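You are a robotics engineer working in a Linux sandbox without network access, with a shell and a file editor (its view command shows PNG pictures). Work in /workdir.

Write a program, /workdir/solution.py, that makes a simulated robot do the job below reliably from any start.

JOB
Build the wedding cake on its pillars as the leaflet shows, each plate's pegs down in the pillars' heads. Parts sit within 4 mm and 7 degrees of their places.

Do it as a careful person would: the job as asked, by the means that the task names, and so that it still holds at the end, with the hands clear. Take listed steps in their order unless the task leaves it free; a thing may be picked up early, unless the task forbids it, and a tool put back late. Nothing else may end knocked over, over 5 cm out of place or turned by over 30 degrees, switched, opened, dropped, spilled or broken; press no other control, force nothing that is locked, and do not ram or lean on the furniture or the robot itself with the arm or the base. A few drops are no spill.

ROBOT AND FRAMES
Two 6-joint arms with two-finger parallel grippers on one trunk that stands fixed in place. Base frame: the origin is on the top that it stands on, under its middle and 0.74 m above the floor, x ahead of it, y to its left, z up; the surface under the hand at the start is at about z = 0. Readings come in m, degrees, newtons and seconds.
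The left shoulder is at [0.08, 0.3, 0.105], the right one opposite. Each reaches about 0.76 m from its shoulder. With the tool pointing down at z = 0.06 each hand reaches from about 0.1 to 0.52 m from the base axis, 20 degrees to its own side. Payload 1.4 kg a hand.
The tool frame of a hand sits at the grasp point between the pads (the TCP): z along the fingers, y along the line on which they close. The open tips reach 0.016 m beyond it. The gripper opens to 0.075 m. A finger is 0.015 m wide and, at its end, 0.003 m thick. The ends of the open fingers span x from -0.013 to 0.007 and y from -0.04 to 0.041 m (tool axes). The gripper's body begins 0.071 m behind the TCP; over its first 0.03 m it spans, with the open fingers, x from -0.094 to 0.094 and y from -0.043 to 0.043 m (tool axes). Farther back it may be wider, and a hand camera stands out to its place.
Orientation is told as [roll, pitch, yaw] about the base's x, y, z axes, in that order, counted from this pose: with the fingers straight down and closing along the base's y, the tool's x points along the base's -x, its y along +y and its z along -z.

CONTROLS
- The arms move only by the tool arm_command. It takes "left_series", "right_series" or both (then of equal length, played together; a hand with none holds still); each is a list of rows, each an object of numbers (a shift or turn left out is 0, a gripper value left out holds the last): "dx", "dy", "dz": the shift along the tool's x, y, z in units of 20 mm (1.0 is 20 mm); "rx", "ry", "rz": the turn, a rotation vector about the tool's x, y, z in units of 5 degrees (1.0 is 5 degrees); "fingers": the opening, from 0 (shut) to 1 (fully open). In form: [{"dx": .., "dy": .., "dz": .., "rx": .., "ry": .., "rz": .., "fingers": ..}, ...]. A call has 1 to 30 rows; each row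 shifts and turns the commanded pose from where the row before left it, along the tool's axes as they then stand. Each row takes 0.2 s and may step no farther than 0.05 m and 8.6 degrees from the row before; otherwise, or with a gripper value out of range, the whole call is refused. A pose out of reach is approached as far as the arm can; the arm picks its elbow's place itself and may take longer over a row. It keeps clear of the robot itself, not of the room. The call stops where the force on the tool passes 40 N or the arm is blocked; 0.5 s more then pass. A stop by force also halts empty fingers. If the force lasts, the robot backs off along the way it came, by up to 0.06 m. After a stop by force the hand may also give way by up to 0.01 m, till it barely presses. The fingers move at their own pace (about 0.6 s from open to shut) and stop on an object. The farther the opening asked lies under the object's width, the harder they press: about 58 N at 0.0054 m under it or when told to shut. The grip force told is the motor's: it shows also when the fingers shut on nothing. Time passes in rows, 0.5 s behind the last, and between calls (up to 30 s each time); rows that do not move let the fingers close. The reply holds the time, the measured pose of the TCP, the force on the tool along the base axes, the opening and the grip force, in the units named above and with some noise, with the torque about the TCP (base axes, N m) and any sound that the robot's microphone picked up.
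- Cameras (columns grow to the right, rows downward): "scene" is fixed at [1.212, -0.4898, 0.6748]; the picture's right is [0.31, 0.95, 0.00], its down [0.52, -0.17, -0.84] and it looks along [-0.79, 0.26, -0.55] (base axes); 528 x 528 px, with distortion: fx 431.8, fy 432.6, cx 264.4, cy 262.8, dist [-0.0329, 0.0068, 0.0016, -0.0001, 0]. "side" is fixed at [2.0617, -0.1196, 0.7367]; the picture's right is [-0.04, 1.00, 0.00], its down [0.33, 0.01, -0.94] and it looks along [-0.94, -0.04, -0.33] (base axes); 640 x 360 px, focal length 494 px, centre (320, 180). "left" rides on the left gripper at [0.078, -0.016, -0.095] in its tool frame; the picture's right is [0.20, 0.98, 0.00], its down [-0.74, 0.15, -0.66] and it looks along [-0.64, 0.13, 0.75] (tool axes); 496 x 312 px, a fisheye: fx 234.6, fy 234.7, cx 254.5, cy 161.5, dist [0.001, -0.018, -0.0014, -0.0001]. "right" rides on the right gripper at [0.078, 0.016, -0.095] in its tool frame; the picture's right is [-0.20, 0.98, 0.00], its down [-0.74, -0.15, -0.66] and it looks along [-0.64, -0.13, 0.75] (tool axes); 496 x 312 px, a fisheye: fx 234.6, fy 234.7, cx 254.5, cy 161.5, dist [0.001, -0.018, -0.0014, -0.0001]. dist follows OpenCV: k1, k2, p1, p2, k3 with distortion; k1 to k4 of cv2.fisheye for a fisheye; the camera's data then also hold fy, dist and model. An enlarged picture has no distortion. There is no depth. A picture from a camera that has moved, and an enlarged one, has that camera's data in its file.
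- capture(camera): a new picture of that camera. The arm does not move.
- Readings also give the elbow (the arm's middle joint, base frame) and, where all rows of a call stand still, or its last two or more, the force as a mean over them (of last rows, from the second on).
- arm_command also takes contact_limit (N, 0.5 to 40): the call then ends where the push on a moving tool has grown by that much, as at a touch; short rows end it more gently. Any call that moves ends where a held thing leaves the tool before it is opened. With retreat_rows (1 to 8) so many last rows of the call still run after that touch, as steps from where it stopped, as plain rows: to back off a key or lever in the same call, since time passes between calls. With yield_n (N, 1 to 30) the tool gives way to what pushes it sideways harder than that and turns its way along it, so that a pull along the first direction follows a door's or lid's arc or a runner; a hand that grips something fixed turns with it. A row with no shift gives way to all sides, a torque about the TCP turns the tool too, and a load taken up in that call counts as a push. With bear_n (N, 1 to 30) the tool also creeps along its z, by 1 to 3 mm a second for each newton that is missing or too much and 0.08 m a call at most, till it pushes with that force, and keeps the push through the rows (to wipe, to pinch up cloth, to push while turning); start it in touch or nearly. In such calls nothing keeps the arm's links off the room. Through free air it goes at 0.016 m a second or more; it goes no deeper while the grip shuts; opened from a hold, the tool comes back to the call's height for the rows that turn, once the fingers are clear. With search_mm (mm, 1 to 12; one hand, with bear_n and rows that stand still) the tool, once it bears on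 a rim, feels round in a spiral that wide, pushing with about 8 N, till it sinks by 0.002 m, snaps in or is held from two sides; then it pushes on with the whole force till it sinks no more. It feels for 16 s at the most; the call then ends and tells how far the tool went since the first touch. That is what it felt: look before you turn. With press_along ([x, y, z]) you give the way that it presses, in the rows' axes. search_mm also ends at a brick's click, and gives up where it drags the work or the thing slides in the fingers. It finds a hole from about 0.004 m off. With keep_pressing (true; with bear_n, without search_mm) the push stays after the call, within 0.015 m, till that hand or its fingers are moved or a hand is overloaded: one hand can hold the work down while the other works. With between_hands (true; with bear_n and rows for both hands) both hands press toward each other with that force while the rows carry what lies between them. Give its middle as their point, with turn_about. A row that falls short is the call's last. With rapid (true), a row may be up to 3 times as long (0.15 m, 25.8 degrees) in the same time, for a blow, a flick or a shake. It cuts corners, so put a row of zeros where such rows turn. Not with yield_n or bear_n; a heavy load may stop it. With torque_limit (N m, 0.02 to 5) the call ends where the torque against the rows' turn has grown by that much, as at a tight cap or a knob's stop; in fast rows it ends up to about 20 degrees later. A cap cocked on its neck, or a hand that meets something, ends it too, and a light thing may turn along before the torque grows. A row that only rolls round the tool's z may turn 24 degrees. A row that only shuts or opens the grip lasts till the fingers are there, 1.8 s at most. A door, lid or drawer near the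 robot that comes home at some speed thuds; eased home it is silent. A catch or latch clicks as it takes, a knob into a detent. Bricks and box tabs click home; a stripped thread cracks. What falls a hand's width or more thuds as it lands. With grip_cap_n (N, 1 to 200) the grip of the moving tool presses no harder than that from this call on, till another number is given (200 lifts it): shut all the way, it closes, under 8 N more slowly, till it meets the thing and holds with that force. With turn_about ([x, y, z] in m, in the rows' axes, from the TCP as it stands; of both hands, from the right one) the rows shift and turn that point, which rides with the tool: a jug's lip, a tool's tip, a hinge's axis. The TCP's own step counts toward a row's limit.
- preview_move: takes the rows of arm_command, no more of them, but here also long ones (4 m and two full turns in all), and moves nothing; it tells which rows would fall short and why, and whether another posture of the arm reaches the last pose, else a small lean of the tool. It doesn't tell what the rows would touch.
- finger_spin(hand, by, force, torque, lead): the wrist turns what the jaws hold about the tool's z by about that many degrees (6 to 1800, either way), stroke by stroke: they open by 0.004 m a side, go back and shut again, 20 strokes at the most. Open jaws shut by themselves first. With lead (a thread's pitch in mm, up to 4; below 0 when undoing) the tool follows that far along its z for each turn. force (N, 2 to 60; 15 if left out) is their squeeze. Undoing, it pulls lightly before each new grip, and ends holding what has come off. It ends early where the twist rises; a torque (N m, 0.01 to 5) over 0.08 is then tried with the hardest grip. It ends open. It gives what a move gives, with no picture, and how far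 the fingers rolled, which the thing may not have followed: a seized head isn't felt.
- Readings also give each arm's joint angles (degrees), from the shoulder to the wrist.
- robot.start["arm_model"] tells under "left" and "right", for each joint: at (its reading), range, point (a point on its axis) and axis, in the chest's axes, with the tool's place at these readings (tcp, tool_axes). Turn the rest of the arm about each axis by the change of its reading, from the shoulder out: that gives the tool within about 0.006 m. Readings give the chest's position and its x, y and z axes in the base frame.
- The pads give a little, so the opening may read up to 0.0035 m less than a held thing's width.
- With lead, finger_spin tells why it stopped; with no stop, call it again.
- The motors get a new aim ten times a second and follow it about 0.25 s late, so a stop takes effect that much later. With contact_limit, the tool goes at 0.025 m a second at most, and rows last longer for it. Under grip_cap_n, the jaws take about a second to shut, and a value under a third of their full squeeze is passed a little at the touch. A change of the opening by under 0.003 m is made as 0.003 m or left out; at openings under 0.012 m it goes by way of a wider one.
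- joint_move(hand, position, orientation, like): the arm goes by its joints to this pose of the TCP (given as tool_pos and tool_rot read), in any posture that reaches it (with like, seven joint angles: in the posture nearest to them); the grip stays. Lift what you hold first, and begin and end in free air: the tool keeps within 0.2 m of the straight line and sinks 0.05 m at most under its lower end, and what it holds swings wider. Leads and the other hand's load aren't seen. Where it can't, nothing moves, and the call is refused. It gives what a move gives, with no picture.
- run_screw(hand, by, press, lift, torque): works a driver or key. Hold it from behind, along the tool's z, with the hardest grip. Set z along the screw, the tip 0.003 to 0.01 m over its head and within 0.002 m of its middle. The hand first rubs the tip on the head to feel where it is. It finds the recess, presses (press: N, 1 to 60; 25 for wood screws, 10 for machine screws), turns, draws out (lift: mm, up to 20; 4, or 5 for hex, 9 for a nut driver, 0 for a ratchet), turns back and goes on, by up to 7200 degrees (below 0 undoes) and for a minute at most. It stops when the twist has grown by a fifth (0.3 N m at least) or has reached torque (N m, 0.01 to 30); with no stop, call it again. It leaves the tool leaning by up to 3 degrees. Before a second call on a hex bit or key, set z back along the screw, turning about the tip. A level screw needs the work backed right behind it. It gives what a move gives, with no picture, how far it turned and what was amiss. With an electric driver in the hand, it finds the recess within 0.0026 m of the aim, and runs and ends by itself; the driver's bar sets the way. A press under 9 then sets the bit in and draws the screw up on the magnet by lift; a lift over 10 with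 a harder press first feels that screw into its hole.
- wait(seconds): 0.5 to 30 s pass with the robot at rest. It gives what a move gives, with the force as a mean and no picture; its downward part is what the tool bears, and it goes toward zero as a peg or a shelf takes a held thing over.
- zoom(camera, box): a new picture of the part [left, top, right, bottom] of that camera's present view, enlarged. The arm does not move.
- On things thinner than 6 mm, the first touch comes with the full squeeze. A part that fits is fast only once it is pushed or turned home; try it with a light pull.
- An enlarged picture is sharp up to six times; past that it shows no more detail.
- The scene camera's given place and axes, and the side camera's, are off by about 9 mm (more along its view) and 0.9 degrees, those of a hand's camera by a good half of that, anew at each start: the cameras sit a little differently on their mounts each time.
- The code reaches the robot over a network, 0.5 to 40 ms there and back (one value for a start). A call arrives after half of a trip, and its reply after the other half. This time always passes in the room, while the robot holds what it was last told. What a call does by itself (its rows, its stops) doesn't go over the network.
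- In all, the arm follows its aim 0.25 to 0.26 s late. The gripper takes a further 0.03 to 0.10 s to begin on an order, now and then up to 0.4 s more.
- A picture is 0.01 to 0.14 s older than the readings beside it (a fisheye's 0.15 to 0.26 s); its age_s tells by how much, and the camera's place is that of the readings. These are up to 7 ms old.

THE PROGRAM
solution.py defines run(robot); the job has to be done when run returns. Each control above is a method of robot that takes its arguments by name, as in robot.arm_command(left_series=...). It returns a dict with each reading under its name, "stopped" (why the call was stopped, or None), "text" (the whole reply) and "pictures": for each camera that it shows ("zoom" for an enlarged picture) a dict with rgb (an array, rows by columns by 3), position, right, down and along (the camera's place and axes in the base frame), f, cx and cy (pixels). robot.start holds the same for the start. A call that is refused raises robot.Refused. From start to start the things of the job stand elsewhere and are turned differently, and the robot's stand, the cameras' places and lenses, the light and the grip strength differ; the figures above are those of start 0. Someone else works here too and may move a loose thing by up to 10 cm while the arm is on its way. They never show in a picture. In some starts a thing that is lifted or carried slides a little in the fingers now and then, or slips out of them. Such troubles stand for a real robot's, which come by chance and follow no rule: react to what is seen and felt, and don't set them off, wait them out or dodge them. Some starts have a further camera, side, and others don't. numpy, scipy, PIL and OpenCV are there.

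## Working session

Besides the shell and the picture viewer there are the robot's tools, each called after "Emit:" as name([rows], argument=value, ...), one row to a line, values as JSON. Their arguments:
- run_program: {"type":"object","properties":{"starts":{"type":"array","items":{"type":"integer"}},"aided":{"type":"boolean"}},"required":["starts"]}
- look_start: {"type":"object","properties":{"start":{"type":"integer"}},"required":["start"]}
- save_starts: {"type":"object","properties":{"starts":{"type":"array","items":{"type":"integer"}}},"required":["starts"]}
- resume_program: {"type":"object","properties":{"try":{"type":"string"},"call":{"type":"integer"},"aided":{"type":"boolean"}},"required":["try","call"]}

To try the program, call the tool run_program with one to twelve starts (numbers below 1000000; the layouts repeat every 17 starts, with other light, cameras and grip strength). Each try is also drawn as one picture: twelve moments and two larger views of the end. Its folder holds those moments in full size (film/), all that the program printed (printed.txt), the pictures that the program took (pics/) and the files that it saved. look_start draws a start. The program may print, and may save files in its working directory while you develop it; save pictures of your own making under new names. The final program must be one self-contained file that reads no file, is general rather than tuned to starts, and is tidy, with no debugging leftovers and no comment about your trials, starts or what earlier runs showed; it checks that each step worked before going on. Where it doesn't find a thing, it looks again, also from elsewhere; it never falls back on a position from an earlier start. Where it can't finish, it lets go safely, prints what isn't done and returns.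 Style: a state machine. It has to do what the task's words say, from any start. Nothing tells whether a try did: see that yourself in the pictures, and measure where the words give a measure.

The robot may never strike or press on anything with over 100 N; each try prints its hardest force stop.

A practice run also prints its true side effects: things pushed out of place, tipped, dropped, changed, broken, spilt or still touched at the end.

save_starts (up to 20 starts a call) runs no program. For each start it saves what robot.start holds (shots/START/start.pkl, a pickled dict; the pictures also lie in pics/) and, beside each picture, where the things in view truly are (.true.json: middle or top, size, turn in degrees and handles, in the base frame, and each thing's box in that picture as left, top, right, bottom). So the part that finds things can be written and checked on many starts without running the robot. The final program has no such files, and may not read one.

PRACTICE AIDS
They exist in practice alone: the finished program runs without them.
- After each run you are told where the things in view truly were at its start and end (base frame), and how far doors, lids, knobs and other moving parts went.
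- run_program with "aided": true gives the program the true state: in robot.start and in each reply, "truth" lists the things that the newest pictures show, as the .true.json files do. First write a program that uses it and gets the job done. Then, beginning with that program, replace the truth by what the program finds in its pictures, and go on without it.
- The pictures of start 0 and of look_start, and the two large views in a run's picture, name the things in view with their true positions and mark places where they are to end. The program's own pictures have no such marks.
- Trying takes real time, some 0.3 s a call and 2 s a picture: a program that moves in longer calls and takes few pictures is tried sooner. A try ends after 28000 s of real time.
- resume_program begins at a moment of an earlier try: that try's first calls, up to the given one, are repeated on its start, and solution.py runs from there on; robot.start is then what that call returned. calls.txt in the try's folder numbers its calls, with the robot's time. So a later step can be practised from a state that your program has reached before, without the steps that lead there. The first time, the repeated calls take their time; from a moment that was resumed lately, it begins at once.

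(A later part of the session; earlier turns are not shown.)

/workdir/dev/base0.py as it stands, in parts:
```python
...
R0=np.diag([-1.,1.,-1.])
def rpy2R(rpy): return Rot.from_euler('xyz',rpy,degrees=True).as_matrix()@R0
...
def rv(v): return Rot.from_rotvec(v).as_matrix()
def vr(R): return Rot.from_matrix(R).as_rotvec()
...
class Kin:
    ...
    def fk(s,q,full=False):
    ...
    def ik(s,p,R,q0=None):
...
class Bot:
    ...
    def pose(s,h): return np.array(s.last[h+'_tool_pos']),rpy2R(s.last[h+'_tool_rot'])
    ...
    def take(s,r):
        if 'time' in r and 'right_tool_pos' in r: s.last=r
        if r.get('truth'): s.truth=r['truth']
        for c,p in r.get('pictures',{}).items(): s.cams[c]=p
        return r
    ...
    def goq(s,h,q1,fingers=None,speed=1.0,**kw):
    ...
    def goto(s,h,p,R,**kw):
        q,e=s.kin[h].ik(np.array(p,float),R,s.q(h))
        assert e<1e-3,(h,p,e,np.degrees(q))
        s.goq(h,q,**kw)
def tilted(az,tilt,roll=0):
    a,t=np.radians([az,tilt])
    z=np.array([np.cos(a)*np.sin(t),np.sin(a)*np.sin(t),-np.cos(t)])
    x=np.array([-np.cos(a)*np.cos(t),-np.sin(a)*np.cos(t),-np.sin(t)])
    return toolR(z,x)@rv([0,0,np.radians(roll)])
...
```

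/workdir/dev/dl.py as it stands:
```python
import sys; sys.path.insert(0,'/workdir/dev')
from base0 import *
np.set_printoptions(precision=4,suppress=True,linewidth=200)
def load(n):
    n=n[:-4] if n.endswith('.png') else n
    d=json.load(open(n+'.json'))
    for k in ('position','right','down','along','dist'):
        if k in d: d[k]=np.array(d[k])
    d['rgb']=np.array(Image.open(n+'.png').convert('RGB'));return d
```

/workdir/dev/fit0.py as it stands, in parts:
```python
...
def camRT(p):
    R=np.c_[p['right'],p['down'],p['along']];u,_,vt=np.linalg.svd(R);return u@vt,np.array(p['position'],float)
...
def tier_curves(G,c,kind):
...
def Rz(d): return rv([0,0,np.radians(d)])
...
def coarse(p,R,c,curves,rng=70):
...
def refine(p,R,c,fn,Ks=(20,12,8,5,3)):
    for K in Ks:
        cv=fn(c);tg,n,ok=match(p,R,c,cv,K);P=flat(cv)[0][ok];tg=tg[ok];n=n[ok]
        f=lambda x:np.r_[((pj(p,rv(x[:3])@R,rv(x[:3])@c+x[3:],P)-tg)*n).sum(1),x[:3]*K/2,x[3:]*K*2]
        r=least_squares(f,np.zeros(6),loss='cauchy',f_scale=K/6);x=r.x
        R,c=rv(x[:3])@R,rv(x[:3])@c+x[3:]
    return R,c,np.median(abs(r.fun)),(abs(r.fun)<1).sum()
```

```bash
cd /workdir/dev; cat > g3.py <<'E'
from fit0 import *
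import glob
G=dict(bR=.1,bH=.072,bzp=.010,bzu=0,bRp=.122,brp=.001,brho=.005,brh=.055,bri=.0056,bro=.0087,bdz=0,bzr=.0284)
tr=lambda s,n:[t for t in json.load(open(f'/workdir/shots/{s}/pics/000_scene.true.json'))['things'] if t['name'].startswith(n)][0]
L=sorted(glob.glob('../runs/006_start16/z??.png'))+sorted(glob.glob('../runs/006_start16/y*.png'))
out=[]
for f in L:
    p=load(f);t=tr(16,'bottom');po=np.array(t['centre'])*[1,1,0];Ro=Rz(t['yaw']);R0_,c0=camRT(p);R=Ro.T@R0_;c=(c0-po)@Ro
    fn=lambda c:tier_curves(G,c,'b')
    R=coarse(p,R,c,fn(c));R,c,m,k=refine(p,R,c,fn,(20,12,8,5,3,2,2))
    R=Ro@R;c=Ro@c+po;name=f.split('/')[-1][:-4];h='left' if name[0]=='z' and int(name[1:])>=26 else 'right'
    rd=p['readings'];tp=np.array(rd[h+'_tool_pos']);tR=rpy2R(rd[h+'_tool_rot'])
    dR=R@R0_.T;ttp=c+dR@(tp-c0)
    print(name,round(m,2),k,'tcp err',((ttp-tp)*1e3).round(1),'rot',np.degrees(vr(dR)).round(2),'in tool',(tR.T@np.degrees(vr(dR))).round(2),rd[h+'_joint angles'], (tR.T@(c0-tp)*1e3).round(1))
    out.append(dict(name=name,h=h,R=R,c=c,R0=R0_,c0=c0,rd=rd,m=m,k=k))
pickle.dump(out,open('/tmp/cal16.pkl','wb'))
E
python3 g3.py
```

```text
z00 0.11 356 tcp err [-1.8 -2.4  0.8] rot [-1.18  0.19 -0.78] in tool [ 0.59 -1.21  0.48] [21.6, 16.8, 0.0, 81.4, 62.9, 83.2, 88.4] [ 77.5  16.7 -93.9]
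z01 0.11 318 tcp err [-3.5 -1.7 -0.1] rot [-1.05  0.85 -0.53] in tool [1.23 0.29 0.7 ] [1.7, 8.0, 0.0, 76.4, 78.5, 51.9, 13.2] [ 77.1  15.5 -94.1]
z02 0.1 344 tcp err [-2.6 -4.1  2.1] rot [-1.09  0.32 -0.48] in tool [0.51 1.08 0.32] [23.7, 14.7, 0.0, 77.4, 72.7, 83.5, -28.8] [ 77.2  15.9 -93.6]
z03 0.08 375 tcp err [-3.5 -3.6  1.8] rot [-0.66  0.06 -0.46] in tool [0.75 0.27 0.12] [36.4, -6.3, 0.0, 94.0, 67.5, 101.7, 16.2] [ 77.5  16.2 -93.5]
z04 0.08 417 tcp err [-2.5 -3.9  0.1] rot [-0.56 -0.14 -0.69] in tool [ 0.13 -0.87  0.17] [42.0, -31.3, 0.0, 109.7, 65.0, 106.1, 103.5] [ 77.8  16.3 -93.9]
z05 0.09 390 tcp err [-2.8 -3.6  1.9] rot [-0.74 -0.09 -0.66] in tool [ 0.79 -0.48  0.38] [29.2, -10.5, 0.0, 98.7, 76.3, 101.4, 54.5] [ 77.2  16.6 -93.8]
z06 0.07 398 tcp err [-1.1 -6.4  0.1] rot [-1.17  0.61 -0.89] in tool [-1.11  0.92  0.67] [20.5, -21.6, 0.0, 106.0, 67.3, 70.5, -106.5] [ 78.4  15.7 -93.9]
z07 0.2 391 tcp err [-1.5 -5.8  0.2] rot [-0.68 -0.14 -0.78] in tool [1.01 0.   0.28] [57.4, -12.4, 0.0, 107.7, 49.9, 100.1, 33.0] [ 77.7  15.8 -93.8]
z08 0.08 405 tcp err [-2.3 -5.   0.4] rot [-1.19  0.74 -0.53] in tool [0.23 1.32 0.67] [13.1, -1.2, 0.0, 97.2, 67.4, 61.9, -45.2] [ 78.5  15.1 -93.9]
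z09 0.08 393 tcp err [-3.7 -5.2  0.1] rot [-0.73  0.44 -0.89] in tool [0.85 0.74 0.5 ] [25.4, -24.9, 0.0, 107.4, 60.7, 84.9, -4.9] [ 77.8  15.7 -93.5]
z10 0.1 392 tcp err [-1.2 -6.5  0.9] rot [-1.14  0.32 -0.8 ] in tool [0.49 1.18 0.65] [31.0, -12.5, 0.0, 105.1, 64.7, 74.2, -33.3] [ 78.   15.4 -94. ]
z11 0.14 398 tcp err [-3.6 -4.7 -0.6] rot [-0.85  0.95 -0.74] in tool [0.01 1.28 0.74] [2.1, -12.8, 0.0, 108.6, 56.0, 58.8, -56.1] [ 78.2  15.4 -93.5]
z12 0.12 305 tcp err [-1.2 -1.9 -2.4] rot [-0.27  1.   -1.12] in tool [ 0.88 -0.77  0.98] [9.9, -23.2, 0.0, 129.7, 15.9, 58.1, 72.1] [ 77.5  15.7 -94.1]
z13 0.14 394 tcp err [-2.4 -5.3  1.5] rot [-0.59 -0.02 -0.58] in tool [0.79 0.12 0.22] [52.2, -9.1, 0.0, 91.7, 66.9, 101.0, 30.1] [ 77.7  15.6 -93.7]
z14 0.1 409 tcp err [-3.8 -3.2  1.7] rot [-0.8   0.11 -0.58] in tool [0.96 0.01 0.24] [26.5, -10.9, 0.0, 91.9, 77.2, 96.0, 29.4] [ 77.1  16.2 -93.6]
z15 0.12 394 tcp err [-1.8 -5.7  1.5] rot [-0.98 -0.09 -0.54] in tool [0.94 0.55 0.28] [46.4, 0.9, 0.0, 92.5, 66.7, 87.3, 5.5] [ 77.1  15.9 -94.1]
z16 0.09 368 tcp err [-3.  -3.2  1.9] rot [-0.78 -0.11 -0.49] in tool [ 0.91 -0.14  0.15] [37.7, 11.5, 0.0, 77.7, 72.1, 103.2, 36.9] [ 77.4  16.2 -93.5]
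z17 0.11 389 tcp err [-1.4 -6.1  2.1] rot [-0.81  0.01 -0.74] in tool [0.87 0.51 0.43] [42.7, 7.5, 0.0, 77.6, 73.8, 95.0, 5.9] [ 77.3  16.  -93.8]
z18 0.08 338 tcp err [-2.  -5.2  1.5] rot [-0.51 -0.02 -0.64] in tool [0.17 0.8  0.04] [56.3, -13.6, 0.0, 122.4, 34.1, 124.9, -38.2] [ 78.1  16.1 -93.5]
z19 0.13 316 tcp err [ 0.4 -5.9  3.9] rot [-0.88 -0.07 -0.6 ] in tool [0.1  0.99 0.4 ] [50.3, 7.5, 0.0, 81.7, 81.4, 97.9, -39.8] [ 77.5  15.7 -93.7]
z20 0.12 318 tcp err [-3.1 -1.7 -2.5] rot [-0.25  0.54 -0.88] in tool [ 0.88 -0.39  0.45] [12.5, -45.4, 0.0, 136.0, 32.3, 82.1, 57.0] [ 77.8  15.6 -93.7]
z21 0.12 277 tcp err [-2.5 -3.7  3.2] rot [-0.45 -0.33 -0.3 ] in tool [0.58 0.25 0.01] [50.5, -1.5, 0.0, 110.6, 52.9, 127.5, -6.3] [ 77.5  16.5 -93.6]
z22 0.2 337 tcp err [-0.7 -4.4  2.8] rot [-0.9   0.19 -0.72] in tool [-1.13  0.29 -0.03] [49.3, -36.4, 0.0, 113.5, 66.4, 113.7, -117.7] [ 78.2  16.2 -93.7]
z23 0.1 288 tcp err [-2.6 -2.9  2.3] rot [-0.96 -0.03 -0.53] in tool [ 0.97 -0.41  0.31] [25.3, 19.8, 0.0, 66.4, 83.4, 97.8, 46.8] [ 77.1  16.7 -93.4]
z24 0.16 320 tcp err [-2.5 -5.5  1.5] rot [-1.12  0.32 -0.45] in tool [0.33 1.15 0.37] [23.7, -18.1, 0.0, 114.5, 68.2, 75.4, -39.8] [ 77.9  15.3 -93.8]
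z25 0.11 302 tcp err [-0.2 -3.6  3.6] rot [-1.07 -0.02 -0.4 ] in tool [-0.5   1.01  0.2 ] [40.5, 8.4, 0.0, 98.0, 67.6, 99.3, -76.6] [ 78.   15.4 -93.9]
z26 0.32 340 tcp err [-4.5  7.9 -9.3] rot [1.62 2.42 1.41] in tool [-0.7   2.51 -1.91] [49.3, 1.1, 0.0, 99.5, 31.3, 81.6, 3.7] [ 77.2 -16.4 -95. ]
z27 0.24 383 tcp err [ 1.2  1.1 -5.5] rot [1.18 0.95 1.47] in tool [-1.82 -0.85 -0.65] [60.0, -8.1, 0.0, 92.5, 47.6, 107.6, 87.4] [ 77.7 -16.6 -95. ]
z28 0.43 390 tcp err [-3.7  8.8 -9.1] rot [2.07 1.9  1.62] in tool [-1.35  2.29 -1.86] [60.6, -8.2, 0.0, 108.0, 32.4, 83.6, 13.6] [ 77.4 -16.3 -95.1]
z29 0.17 375 tcp err [ 2.8 16.3 -6. ] rot [2.54 1.45 2.2 ] in tool [ 2.98  1.16 -1.78] [51.4, 12.4, 0.0, 87.7, 53.7, 89.9, -94.2] [ 78.2 -15.6 -95.3]
z30 0.25 333 tcp err [ 3.6 16.2 -5. ] rot [ 2.26 -0.11  1.7 ] in tool [ 1.82  2.14 -0.33] [77.6, -9.9, 0.0, 102.2, 64.0, 113.8, -66.3] [ 77.7 -15.6 -95.3]
z31 0.13 378 tcp err [-4.  11.3 -5.9] rot [2.46 2.36 1.75] in tool [ 1.17  2.81 -2.33] [43.7, 39.6, 0.0, 43.4, 71.3, 75.3, -39.7] [ 77.3 -15.9 -95.5]
z32 0.18 395 tcp err [-0.5 13.7 -8.6] rot [2.24 1.41 1.74] in tool [ 2.13  2.17 -0.88] [61.8, 13.6, 0.0, 82.7, 47.5, 103.0, -61.3] [ 77.7 -15.7 -95.2]
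z33 0.35 358 tcp err [-4.4  9.4 -7.7] rot [1.45 2.1  1.51] in tool [-0.03  2.53 -1.55] [48.7, -3.4, 0.0, 93.8, 48.6, 89.9, -11.1] [ 77.2 -16.5 -94.8]
z34 0.18 372 tcp err [1.4 1.2 0.5] rot [0.67 3.43 1.46] in tool [-1.34  0.32 -3.53] [18.6, 1.5, 0.0, 101.3, 40.8, 42.7, 55.6] [ 77.9 -16.7 -94.7]
z35 0.38 330 tcp err [ 4.1 14.2 -9.4] rot [1.45 0.15 1.14] in tool [0.92 1.48 0.62] [81.3, -3.7, 0.0, 130.0, 8.1, 139.4, -61.7] [ 77.8 -15.6 -94.7]
y03_0_0 0.09 372 tcp err [-2.8 -4.5  1.7] rot [-0.69  0.06 -0.64] in tool [0.85 0.3  0.27] [36.6, -5.9, 0.0, 94.0, 67.3, 101.8, 16.3] [ 77.4  15.9 -93.9]
y03_0_1 0.08 374 tcp err [-3.2 -4.1  1.6] rot [-0.7   0.08 -0.53] in tool [0.81 0.31 0.17] [36.5, -6.2, 0.0, 93.8, 67.7, 101.8, 16.1] [ 77.4  16.1 -93.5]
y03_1_0 0.09 365 tcp err [-2.9 -4.5  1.8] rot [-0.68  0.04 -0.67] in tool [0.86 0.28 0.29] [36.3, -6.1, 0.0, 93.5, 67.9, 101.7, 16.0] [ 77.5  16.1 -93.5]
y03_1_1 0.09 372 tcp err [-3.2 -4.1  1.6] rot [-0.72  0.09 -0.54] in tool [0.82 0.32 0.17] [36.5, -5.6, 0.0, 93.7, 67.7, 101.8, 16.2] [ 77.3  16.2 -93.7]
y03_2_0 0.08 368 tcp err [-3.1 -4.5  1.7] rot [-0.72  0.04 -0.62] in tool [0.87 0.29 0.24] [36.6, -5.3, 0.0, 93.2, 67.7, 101.7, 16.1] [ 77.5  16.1 -93.6]
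y03_2_1 0.08 373 tcp err [-2.7 -5.2  1.3] rot [-0.72  0.09 -0.74] in tool [0.91 0.34 0.35] [36.7, -5.7, 0.0, 93.7, 67.7, 101.8, 16.0] [ 77.4  16.2 -93.6]
y03_3_0 0.08 370 tcp err [-3.5 -3.7  1.7] rot [-0.73  0.06 -0.47] in tool [0.82 0.29 0.1 ] [36.4, -5.0, 0.0, 92.5, 67.9, 101.8, 16.2] [ 77.5  16.1 -93.6]
y03_3_1 0.09 372 tcp err [-2.9 -4.4  1.6] rot [-0.71  0.04 -0.59] in tool [0.85 0.29 0.22] [36.6, -5.0, 0.0, 92.6, 68.2, 101.8, 16.1] [ 77.5  16.2 -93.7]
y03_4_0 0.08 366 tcp err [-3.1 -4.3  1.4] rot [-0.71  0.09 -0.6 ] in tool [0.85 0.33 0.23] [36.4, -5.3, 0.0, 93.1, 67.8, 101.5, 16.1] [ 77.3  16.2 -93.9]
y03_4_1 0.08 363 tcp err [-3.2 -4.1  1.9] rot [-0.74  0.02 -0.59] in tool [0.88 0.28 0.19] [36.4, -5.1, 0.0, 92.8, 67.9, 101.9, 16.0] [ 77.5  15.8 -93.4]
y03_5_0 0.09 372 tcp err [-2.7 -4.7  1.6] rot [-0.7   0.06 -0.67] in tool [0.88 0.31 0.29] [36.5, -5.6, 0.0, 93.1, 68.0, 101.8, 16.0] [ 77.8  16.  -93.6]
y03_5_1 0.08 372 tcp err [-3.2 -4.2  1.8] rot [-0.69  0.07 -0.59] in tool [0.83 0.3  0.22] [36.4, -5.8, 0.0, 93.5, 67.8, 101.8, 16.3] [ 77.5  16.  -93.6]
y08_0_0 0.08 416 tcp err [-2.6 -5.   0.3] rot [-1.19  0.74 -0.57] in tool [0.25 1.31 0.7 ] [13.1, -1.4, 0.0, 97.4, 67.6, 61.8, -45.3] [ 78.   15.3 -94. ]
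y08_0_1 0.08 407 tcp err [-2.6 -4.6  0.3] rot [-1.2   0.75 -0.46] in tool [0.19 1.34 0.61] [13.2, -1.3, 0.0, 97.3, 67.7, 61.8, -45.3] [ 77.9  15.1 -94.1]
y08_1_0 0.09 415 tcp err [-2.4 -5.6  0.6] rot [-1.18  0.72 -0.66] in tool [0.29 1.28 0.77] [13.0, -1.3, 0.0, 96.9, 68.4, 61.9, -45.8] [ 78.2  15.3 -93.8]
y08_1_1 0.09 414 tcp err [-2.6 -4.6  0.3] rot [-1.2   0.75 -0.5 ] in tool [0.2  1.33 0.65] [12.8, -1.0, 0.0, 97.1, 68.0, 61.9, -45.8] [ 77.8  15.5 -94. ]
y08_2_0 0.08 411 tcp err [-2.4 -5.3  0.4] rot [-1.19  0.76 -0.56] in tool [0.23 1.33 0.71] [13.0, -0.8, 0.0, 96.8, 68.0, 61.9, -45.8] [ 77.8  15.1 -93.7]
y08_2_1 0.08 415 tcp err [-2.6 -5.3  0.4] rot [-1.2   0.72 -0.58] in tool [0.27 1.31 0.7 ] [13.0, -0.8, 0.0, 96.7, 68.1, 62.0, -45.7] [ 77.8  15.2 -93.9]
y08_3_0 0.08 415 tcp err [-2.3 -5.   0.3] rot [-1.2   0.74 -0.57] in tool [0.25 1.32 0.69] [13.1, -1.4, 0.0, 97.3, 67.6, 62.0, -45.3] [ 78.1  15.4 -94.1]
y08_3_1 0.08 415 tcp err [-2.6 -4.9  0.2] rot [-1.21  0.71 -0.52] in tool [0.25 1.32 0.65] [13.0, -1.2, 0.0, 97.2, 68.0, 61.8, -45.5] [ 77.9  15.5 -93.7]
y08_4_0 0.08 415 tcp err [-2.5 -5.2  0.4] rot [-1.18  0.7  -0.58] in tool [0.28 1.29 0.7 ] [13.2, -0.9, 0.0, 96.6, 68.2, 61.7, -45.4] [ 77.9  15.  -94.1]
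y08_4_1 0.09 414 tcp err [-2.1 -5.4  0.4] rot [-1.21  0.73 -0.61] in tool [0.28 1.33 0.73] [13.2, -1.3, 0.0, 97.1, 68.0, 62.2, -45.4] [ 78.3  15.4 -93.9]
y08_5_0 0.09 419 tcp err [-2.4 -5.4  0.6] rot [-1.19  0.72 -0.6 ] in tool [0.27 1.31 0.72] [13.3, -1.0, 0.0, 96.8, 67.9, 62.1, -45.4] [ 77.8  15.2 -93.6]
y08_5_1 0.09 418 tcp err [-2.7 -5.1  0.3] rot [-1.19  0.72 -0.56] in tool [0.27 1.31 0.69] [13.2, -0.7, 0.0, 96.7, 67.9, 62.0, -45.1] [ 77.7  15.2 -94. ]
```

```bash
cd /workdir/dev; cat > g4.py <<'E'
from fit0 import *
D=pickle.load(open('/tmp/cal16.pkl','rb'))
s=pickle.load(open('../shots/16/start.pkl','rb'))
K={h:Kin(s['arm_model'][h],np.array(s['chest position'])) for h in ('left','right')}
def grav(k,q):
    p,R,P,A=k.fk(q,True)
    com=[(P[1]+P[2])/2,(P[2]+P[3])/2,P[4],p+R@[-.044,0,-.11]];m=[1.4,1.0,0.8,0.9];own=[1,2,3,5]
    t=np.zeros(6)
    for c,mm,o in zip(com,m,own):
        for j in range(o+1): t[j]+=A[j]@np.cross(c-P[j],[0,0,-9.81*mm])
    return t
for h in ('right','left'):
  d=[x for x in D if x['h']==h and x['name'][0]=='z'];k=K[h]
  for x in d:
    x['q']=np.radians(np.array(x['rd'][h+'_joint angles'])[[0,1,3,4,5,6]]);x['t']=grav(k,x['q'])
  for mode in ('off','off+base','off+comp','off+gain','off+comp+gain','off+sin'):
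    def res(v):
        o=[]
        for x in d:
            dq=v[:6].copy()
            if 'comp' in mode: dq+=v[18:24]*x['t']
            if 'gain' in mode: dq+=v[24:30]*(x['q']-k.at)
            if 'sin' in mode: dq+=v[24:30]*np.sin(x['q'])+v[18:24]*np.cos(x['q'])
            p0,R0_=k.fk(x['q']);p1,R1=k.fk(x['q']+dq)
            c=p1+R1@(R0_.T@(x['c0']-p0)+v[6:9]);R=R1@rv(v[9:12])@R0_.T@x['R0']
            cen=np.array([.395,-.109,0.07]);W=rv([0,0,v[14]]);t=np.r_[v[12:14],0]
            if 'base' in mode: W=rv([v[15],v[16],v[14]]);t=np.r_[v[12:14],v[17]]
            c=cen+W@(c-cen)+t;R=W@R
            dR=R@x['R'].T
            o.append(np.r_[(c+dR@(cen-x['c'])-cen)*1e3,np.degrees(vr(dR))*3])
        return np.array(o)
    sd=np.r_[[.05]*6,[.005]*3,[.01]*3,.0005,.0005,.008,.02,.02,.005,[.02]*12]
    r=least_squares(lambda v:np.r_[res(v).ravel(),0.3*v/sd],np.zeros(30),loss='soft_l1',f_scale=.5,x_scale=sd);v=r.x;e=res(v)
    print(h,mode,'rms mm',e[:,:3].std(0).round(2),'deg',(e[:,3:].std(0)/3).round(2))
    print('   off',np.degrees(v[:6]).round(2),'mount',(v[6:9]*1e3).round(1),np.degrees(v[9:12]).round(2),'cake',(v[12:14]*1e3).round(1),np.degrees(v[14:17]).round(2),v[17].round(4),'comp',np.degrees(v[18:24]).round(2),'gain',v[24:30].round(4))
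  print(np.array([x['t'] for x in d]).mean(0),np.array([x['t'] for x in d]).std(0))
E
python3 g4.py
```

```text
right off rms mm [0.48 0.67 0.27] deg [0.13 0.1  0.12]
   off [ 0.13 -0.09  0.26  0.5   1.08  0.57] mount [ 1.3 -0.7 -3.6] [-0.17 -0.03  0.  ] cake [0.7 0.3] [0.11 0.   0.  ] 0.0 comp [0. 0. 0. 0. 0. 0.] gain [0. 0. 0. 0. 0. 0.]
right off+base rms mm [0.39 0.63 0.26] deg [0.1  0.08 0.12]
   off [ 0.12 -0.45 -0.2   0.93  1.06  0.59] mount [ 1.4 -0.5 -4. ] [-0.16 -0.04  0.03] cake [0.9 0.4] [ 0.15 -0.23  0.3 ] -0.0046 comp [0. 0. 0. 0. 0. 0.] gain [0. 0. 0. 0. 0. 0.]
right off+comp rms mm [0.37 0.62 0.2 ] deg [0.06 0.07 0.09]
   off [ 0.14 -0.38 -0.38  0.65  1.08  0.54] mount [ 1.3 -0.5 -1.8] [-0.18 -0.04  0.03] cake [1.  0.4] [ 0.1  0.  -0. ] -0.0 comp [-0.    0.02  0.06  0.28  1.07 -0.01] gain [0. 0. 0. 0. 0. 0.]
right off+gain rms mm [0.39 0.64 0.22] deg [0.07 0.08 0.1 ]
   off [ 0.2  -0.01 -0.24  0.89  1.07  0.57] mount [ 1.4 -0.6 -1.8] [-0.16 -0.06  0.03] cake [0.4 0.2] [0.14 0.   0.  ] -0.0 comp [ 0.  0. -0.  0. -0. -0.] gain [-0.0027  0.002   0.0029 -0.0018 -0.008   0.0005]
right off+comp+gain rms mm [0.33 0.62 0.19] deg [0.06 0.07 0.1 ]
   off [ 0.18 -0.35 -0.44  0.67  1.08  0.55] mount [ 1.4 -0.5 -1.8] [-0.16 -0.05  0.03] cake [0.7 0.3] [0.12 0.   0.  ] -0.0 comp [ 0.    0.03  0.05  0.29  0.66 -0.  ] gain [-0.0017 -0.      0.0029  0.0029 -0.0033  0.0004]
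right off+sin rms mm [0.38 0.62 0.19] deg [0.06 0.08 0.1 ]
   off [ 0.22  0.38 -0.32  1.04  0.89  0.56] mount [ 1.4 -0.6 -1.7] [-0.16 -0.05  0.02] cake [0.4 0.2] [ 0.14 -0.    0.  ] -0.0 comp [-0.02 -0.45 -0.18  0.06  0.5   0.03] gain [-0.0033  0.0034  0.0019 -0.0025  0.0034  0.0006]
[ 0.      5.1311  6.2327  0.9781 -0.0022 -0.0001] [0.     2.2651 0.2912 0.279  0.1385 0.0002]
left off rms mm [0.68 0.81 0.6 ] deg [0.14 0.18 0.2 ]
   off [-0.7   0.43  0.17  1.88  0.75  1.54] mount [ 3.8 -4.3 -3.3] [0.33 0.2  0.04] cake [ 1.4 -2.5] [-0.55  0.    0.  ] 0.0 comp [0. 0. 0. 0. 0. 0.] gain [0. 0. 0. 0. 0. 0.]
left off+base rms mm [0.49 0.68 0.33] deg [0.09 0.08 0.13]
   off [-0.77  1.06  0.12  1.75  0.51  2.36] mount [ 3.7 -3.1 -3. ] [ 0.44  0.01 -0.03] cake [ 1.1 -1.3] [-1.1   0.24 -1.01] 0.0045 comp [0. 0. 0. 0. 0. 0.] gain [0. 0. 0. 0. 0. 0.]
left off+comp rms mm [0.6  0.82 0.6 ] deg [0.15 0.21 0.2 ]
   off [-0.64  0.66 -0.48  1.7   0.79  1.57] mount [ 3.8 -4.2 -2.4] [0.4  0.21 0.04] cake [ 1.  -1.3] [-0.51 -0.    0.  ] 0.0 comp [-0.   -0.02  0.05  0.25  0.15 -0.01] gain [0. 0. 0. 0. 0. 0.]
left off+gain rms mm [0.66 0.83 0.6 ] deg [0.14 0.15 0.16]
   off [-1.1   0.32 -0.04  2.26  0.81  1.57] mount [ 3.9 -4.1 -1.4] [0.33 0.22 0.03] cake [ 1.4 -2.6] [-0.57 -0.   -0.  ] -0.0 comp [-0.  0.  0. -0. -0.  0.] gain [ 0.0087  0.0054  0.0068  0.0027  0.0029 -0.0008]
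left off+comp+gain rms mm [0.63 0.73 0.59] deg [0.14 0.17 0.17]
   off [-0.97  1.8  -1.22  1.99  0.82  1.57] mount [ 3.9 -4.2 -1.7] [0.35 0.21 0.03] cake [ 1.3 -2.2] [-0.55  0.   -0.  ] 0.0 comp [ 0.   -0.13  0.16  0.28 -0.22 -0.  ] gain [ 0.0063  0.0249  0.0081  0.007   0.001  -0.0001]
left off+sin rms mm [0.66 0.71 0.57] deg [0.13 0.19 0.14]
   off [-1.16  1.33 -0.42  2.63  0.3   1.65] mount [ 3.9 -4.  -1.5] [0.38 0.17 0.02] cake [ 1.4 -2.4] [-0.59  0.    0.  ] 0.0 comp [ 0.03 -1.13 -0.3  -0.33 -0.12 -0.04] gain [ 0.0128  0.0004  0.0091 -0.0067  0.0114 -0.0008]
[ 0.      7.0524  6.5647  1.2625 -0.014  -0.    ] [0.     1.9693 0.2467 0.1918 0.1493 0.0001]
```

```bash
cd /workdir/dev; cat > e4.py <<'E'
def run(robot):
    np.set_printoptions(precision=2,suppress=True,linewidth=200)
    b=Bot(robot)
    for h,p,az in (('right',[0.42,-0.2,0.2],15),('left',[0.42,0.2,0.2],-15)):
        k=b.kin[h]
        b.goto(h,p,tilted(az,35))
        q0=k.ik(*b.cmd[h],b.q(h))[0]
        def meas(): return k.ik(*b.pose(h),b.q(h))[0]
        print(h,'start',np.degrees(meas()-q0))
        for j in range(6):
            for d in (0.3,0.6,0.9,1.2,1.5,1.8,2.1,1.8,1.5,1.2,.9,.6,.3,0,-.3,-.6,0):
                q=q0.copy();q[j]+=np.radians(d);b.goq(h,q)
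                m1=np.degrees(meas()-q0)
                if d in (0.9,): b.take(robot.wait(seconds=1))
                print(h,j,'cmd %5.2f'%d,'got %5.2f %5.2f'%(m1[j],np.degrees(meas()-q0)[j]),np.degrees(meas()-q0),b.last[h+'_force'],b.last['time'])
E
cat base0.py e4.py > ../solution.py
```

```text
(no output)
```

Emit:
run_program(starts=[16,3])

```text
start 16: the program ran to its end; ended at 187 s after 230 calls; force stops 0; side effects: none; picture: runs/007_start16/film.png
truly, at the start (base frame, m): bottom cake tier middle [0.395, -0.109, 0.036], turned 137.0 degrees; middle cake tier middle [0.605, -0.301, 0.034], turned 141.0 degrees; top cake tier middle [0.428, -0.364, 0.031], turned 135.0 degrees; tall cake pillar middle [0.301, 0.037, 0.048], turned -28.0 degrees; tall cake pillar middle [0.248, 0.066, 0.048], turned -28.0 degrees; tall cake pillar middle [0.195, 0.094, 0.048], turned -28.0 degrees; short cake pillar middle [0.329, 0.09, 0.04], turned -28.0 degrees; short cake pillar middle [0.277, 0.118, 0.04], turned -28.0 degrees; short cake pillar middle [0.224, 0.147, 0.04], turned -28.0 degrees; rose posy middle [0.149, -0.146, 0.04], turned -52.0 degrees; heart topper middle [0.093, -0.076, 0.048], turned 128.0 degrees; pillar block middle [0.262, 0.092, 0.016], turned 152.0 degrees; leaflet middle [0.347, -0.611, 0.133], turned 141.0 degrees; trimmings block middle [0.121, -0.111, 0.016], turned 128.0 degrees
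truly, at the end (base frame, m): bottom cake tier middle [0.395, -0.109, 0.036], turned 137.0 degrees; middle cake tier middle [0.605, -0.301, 0.034], turned 141.0 degrees; top cake tier middle [0.428, -0.364, 0.031], turned 135.0 degrees; tall cake pillar middle [0.301, 0.037, 0.048], turned -28.0 degrees; tall cake pillar middle [0.248, 0.066, 0.048], turned -28.0 degrees; tall cake pillar middle [0.195, 0.094, 0.048], turned -28.0 degrees; short cake pillar middle [0.329, 0.09, 0.04], turned -28.0 degrees; short cake pillar middle [0.277, 0.118, 0.04], turned -28.0 degrees; short cake pillar middle [0.224, 0.147, 0.04], turned -28.0 degrees; rose posy middle [0.149, -0.146, 0.04], turned -52.0 degrees; heart topper middle [0.093, -0.076, 0.048], turned 128.0 degrees; pillar block middle [0.262, 0.092, 0.016], turned 152.0 degrees; trimmings block middle [0.121, -0.111, 0.016], turned 128.0 degrees; leaflet middle [0.347, -0.611, 0.133], turned 141.0 degrees
3  0.13  1.69 -0.16] [1.7, 0.5, 3.6] 163.6
left 4 cmd  1.50 got  1.56  1.56 [-0.14  0.07 -0.31  0.25  1.56 -0.2 ] [0.2, -0.7, 0.3] 164.3
left 4 cmd  1.20 got  1.23  1.23 [-0.23  0.03  0.03  0.05  1.23 -0.1 ] [2.6, -1.9, 1.6] 165.0
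left 4 cmd  0.90 got  0.59  0.58 [-0.29  0.06 -0.1   0.05  0.58 -0.32] [-1.5, 0.1, -0.7] 167.2
left 4 cmd  0.60 got  0.70  0.70 [ 0.02  0.04 -0.16  0.12  0.7  -0.15] [-1.3, 0.8, -1.5] 167.9
left 4 cmd  0.30 got  0.25  0.25 [-0.09  0.02 -0.04  0.02  0.25 -0.07] [2.6, -0.3, 1.8] 168.7
left 4 cmd  0.00 got  0.34  0.34 [ 0.17  0.05 -0.03 -0.02  0.34  0.05] [1.3, -0.9, 0.9] 169.4
left 4 cmd -0.30 got  0.01  0.01 [ 0.17  0.01  0.02 -0.02  0.01  0.31] [1.9, -1.0, 1.5] 170.1
left 4 cmd -0.60 got -0.67 -0.67 [-0.05  0.15 -0.1   0.04 -0.67  0.04] [-2.0, 0.5, -1.8] 170.8
left 4 cmd  0.00 got -0.27 -0.27 [-0.02  0.3  -0.52  0.21 -0.27 -0.09] [-2.5, 0.9, -2.0] 171.5
left 5 cmd  0.30 got  0.28  0.28 [ 0.05  0.35 -0.42  0.17 -0.1   0.28] [1.0, -0.4, 1.0] 172.2
left 5 cmd  0.60 got  0.66  0.66 [ 0.11  0.34 -0.41  0.17  0.06  0.66] [0.1, 0.3, -0.5] 172.9
left 5 cmd  0.90 got  0.72  0.71 [ 0.17  0.19 -0.38  0.19  0.1   0.71] [-0.2, 0.0, -0.6] 175.2
left 5 cmd  1.20 got  1.05  1.05 [-0.11  0.24 -0.38  0.22 -0.17  1.05] [1.1, -1.2, 0.2] 175.9
left 5 cmd  1.50 got  1.10  1.10 [-0.06  0.25 -0.38  0.23 -0.04  1.1 ] [1.8, -0.7, 1.1] 176.6
left 5 cmd  1.80 got  1.70  1.70 [-0.02  0.21 -0.34  0.21 -0.01  1.7 ] [2.5, -0.6, 2.0] 177.3
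left 5 cmd  2.10 got  1.69  1.69 [-0.03  0.22 -0.49  0.15 -0.11  1.69] [-3.2, 1.0, -2.9] 178.0
left 5 cmd  1.80 got  1.66  1.66 [-0.07  0.21 -0.37  0.13 -0.14  1.66] [0.4, -0.3, 0.4] 178.8
left 5 cmd  1.50 got  1.70  1.70 [-0.02  0.22 -0.38  0.14 -0.01  1.7 ] [0.4, -0.6, -0.5] 179.5
left 5 cmd  1.20 got  1.24  1.24 [ 0.11  0.26 -0.5   0.23  0.07  1.24] [-1.7, 1.2, -1.3] 180.2
left 5 cmd  0.90 got  1.23  1.23 [ 0.1   0.29 -0.55  0.25  0.06  1.23] [-1.9, -0.7, -0.7] 182.4
left 5 cmd  0.60 got  0.79  0.79 [ 0.27  0.14 -0.16  0.12  0.15  0.79] [1.9, 0.3, 2.3] 183.1
left 5 cmd  0.30 got  0.69  0.69 [ 0.13  0.15 -0.27  0.21  0.08  0.69] [-0.1, -0.3, -1.3] 183.8
left 5 cmd  0.00 got  0.09  0.09 [ 0.01  0.21 -0.29  0.29  0.06  0.09] [-1.1, 0.7, -0.3] 184.6
left 5 cmd -0.30 got -0.32 -0.32 [-0.19  0.34 -0.72  0.38 -0.23 -0.32] [3.5, -1.4, 2.5] 185.3
left 5 cmd -0.60 got -0.34 -0.34 [-0.12  0.22 -0.43  0.31 -0.14 -0.34] [-1.5, 0.1, 0.3] 186.0
left 5 cmd  0.00 got  0.21  0.21 [ 0.25  0.16 -0.32  0.26  0.24  0.21] [-1.8, 1.4, -2.0] 186.7

start 3: the program ran to its end; ended at 191 s after 230 calls; force stops 0; side effects: none; picture: runs/007_start3/film.png
truly, at the start (base frame, m): bottom cake tier middle [0.351, -0.162, 0.036], turned 135.0 degrees; middle cake tier middle [0.604, -0.277, 0.034], turned 132.0 degrees; top cake tier middle [0.458, -0.389, 0.031], turned 130.0 degrees; tall cake pillar middle [0.264, 0.035, 0.048], turned -38.0 degrees; tall cake pillar middle [0.217, 0.072, 0.048], turned -38.0 degrees; tall cake pillar middle [0.169, 0.109, 0.048], turned -38.0 degrees; short cake pillar middle [0.301, 0.083, 0.04], turned -38.0 degrees; short cake pillar middle [0.253, 0.12, 0.04], turned -38.0 degrees; short cake pillar middle [0.206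, 0.156, 0.04], turned -38.0 degrees; rose posy middle [0.144, -0.016, 0.04], turned -65.0 degrees; heart topper middle [0.105, 0.066, 0.048], turned 115.0 degrees; pillar block middle [0.235, 0.096, 0.016], turned 142.0 degrees; leaflet middle [0.398, -0.591, 0.133], turned 134.0 degrees; trimmings block middle [0.124, 0.025, 0.016], turned 115.0 degrees
truly, at the end (base frame, m): bottom cake tier middle [0.351, -0.162, 0.036], turned 135.0 degrees; middle cake tier middle [0.604, -0.277, 0.034], turned 132.0 degrees; top cake tier middle [0.458, -0.389, 0.031], turned 130.0 degrees; tall cake pillar middle [0.264, 0.035, 0.048], turned -38.0 degrees; tall cake pillar middle [0.217, 0.072, 0.048], turned -38.0 degrees; tall cake pillar middle [0.169, 0.109, 0.048], turned -38.0 degrees; short cake pillar middle [0.301, 0.083, 0.04], turned -38.0 degrees; short cake pillar middle [0.253, 0.12, 0.04], turned -38.0 degrees; short cake pillar middle [0.206, 0.156, 0.04], turned -38.0 degrees; rose posy middle [0.144, -0.016, 0.04], turned -65.0 degrees; heart topper middle [0.105, 0.066, 0.048], turned 115.0 degrees; pillar block middle [0.235, 0.096, 0.016], turned 142.0 degrees; trimmings block middle [0.124, 0.025, 0.016], turned 115.0 degrees; leaflet middle [0.398, -0.591, 0.133], turned 134.0 degrees
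01 -0.04  2.17  0.09] [1.9, -0.8, 1.2] 167.3
left 4 cmd  1.50 got  1.46  1.46 [-0.07  0.05 -0.02 -0.11  1.46 -0.05] [0.1, 0.3, 0.0] 168.1
left 4 cmd  1.20 got  1.48  1.48 [ 0.07  0.13 -0.17  0.05  1.48 -0.03] [0.1, 0.3, 0.0] 168.8
left 4 cmd  0.90 got  1.13  1.13 [-0.04  0.09 -0.09  0.01  1.13  0.05] [1.5, -0.7, 1.6] 171.1
left 4 cmd  0.60 got  0.65  0.65 [-0.09  0.03 -0.01 -0.02  0.65 -0.07] [-2.7, 0.6, -3.8] 171.8
left 4 cmd  0.30 got  0.65  0.65 [ 0.02 -0.09  0.04 -0.05  0.65 -0.07] [2.3, -0.8, 0.7] 172.5
left 4 cmd  0.00 got  0.33  0.33 [-0.06 -0.04  0.01 -0.07  0.33  0.03] [1.8, -0.3, 1.6] 173.2
left 4 cmd -0.30 got -0.20 -0.20 [-0.07 -0.01  0.03 -0.03 -0.2  -0.14] [1.0, -0.6, 0.2] 174.0
left 4 cmd -0.60 got -0.42 -0.42 [-0.03 -0.06  0.18 -0.12 -0.42 -0.03] [3.8, -1.5, 2.4] 174.7
left 4 cmd  0.00 got -0.25 -0.25 [-0.06  0.16 -0.33  0.07 -0.25 -0.22] [-2.4, 1.5, -2.6] 175.5
left 5 cmd  0.30 got  0.19  0.19 [ 0.03  0.17 -0.36  0.09 -0.06  0.19] [-1.4, 0.6, -0.9] 176.2
left 5 cmd  0.60 got  0.28  0.28 [ 0.15  0.13 -0.11 -0.02 -0.    0.28] [-3.6, 2.0, -3.9] 176.9
left 5 cmd  0.90 got  0.83  0.82 [ 0.    0.08  0.02 -0.1  -0.12  0.82] [2.2, -0.3, 2.2] 179.2
left 5 cmd  1.20 got  0.82  0.82 [ 0.    0.08  0.02 -0.1  -0.12  0.82] [1.4, -0.4, 2.1] 179.9
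left 5 cmd  1.50 got  1.26  1.26 [-0.06  0.12  0.   -0.04 -0.12  1.26] [1.1, -1.2, 0.6] 180.7
left 5 cmd  1.80 got  1.26  1.26 [-0.06  0.12  0.03 -0.06 -0.12  1.26] [1.3, -1.0, 1.7] 181.4
left 5 cmd  2.10 got  1.74  1.74 [-0.08  0.13 -0.09  0.03 -0.19  1.74] [-0.8, 0.1, -2.5] 182.1
left 5 cmd  1.80 got  1.78  1.78 [-0.03  0.13 -0.07  0.02 -0.06  1.78] [-0.6, 0.5, -0.5] 182.9
left 5 cmd  1.50 got  1.78  1.78 [-0.03  0.13 -0.07  0.02 -0.06  1.78] [-0.3, 0.0, -0.1] 183.6
left 5 cmd  1.20 got  1.31  1.31 [ 0.09  0.26 -0.49  0.32  0.01  1.31] [-1.8, 0.8, -1.8] 184.3
left 5 cmd  0.90 got  1.30  1.30 [ 0.09  0.19 -0.4   0.2   0.01  1.3 ] [-1.9, 0.2, -1.5] 186.6
left 5 cmd  0.60 got  0.65  0.65 [-0.    0.18 -0.17  0.09 -0.14  0.65] [0.5, 0.1, 1.5] 187.3
left 5 cmd  0.30 got  0.72  0.72 [-0.02  0.31 -0.34  0.12  0.01  0.72] [-2.3, 0.4, -1.2] 188.1
left 5 cmd  0.00 got  0.26  0.26 [ 0.12  0.34 -0.41  0.17 -0.02  0.26] [-1.9, 0.9, -1.6] 188.8
left 5 cmd -0.30 got  0.20  0.20 [ 0.05  0.34 -0.44  0.19 -0.06  0.2 ] [-1.5, 0.7, -2.1] 189.5
left 5 cmd -0.60 got -0.28 -0.28 [ 0.06  0.36 -0.46  0.2   0.01 -0.28] [-1.7, 1.1, -1.8] 190.3
left 5 cmd  0.00 got -0.20 -0.20 [ 0.15  0.22 -0.27  0.15  0.06 -0.2 ] [-0.9, 1.4, -1.7] 191.0
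```

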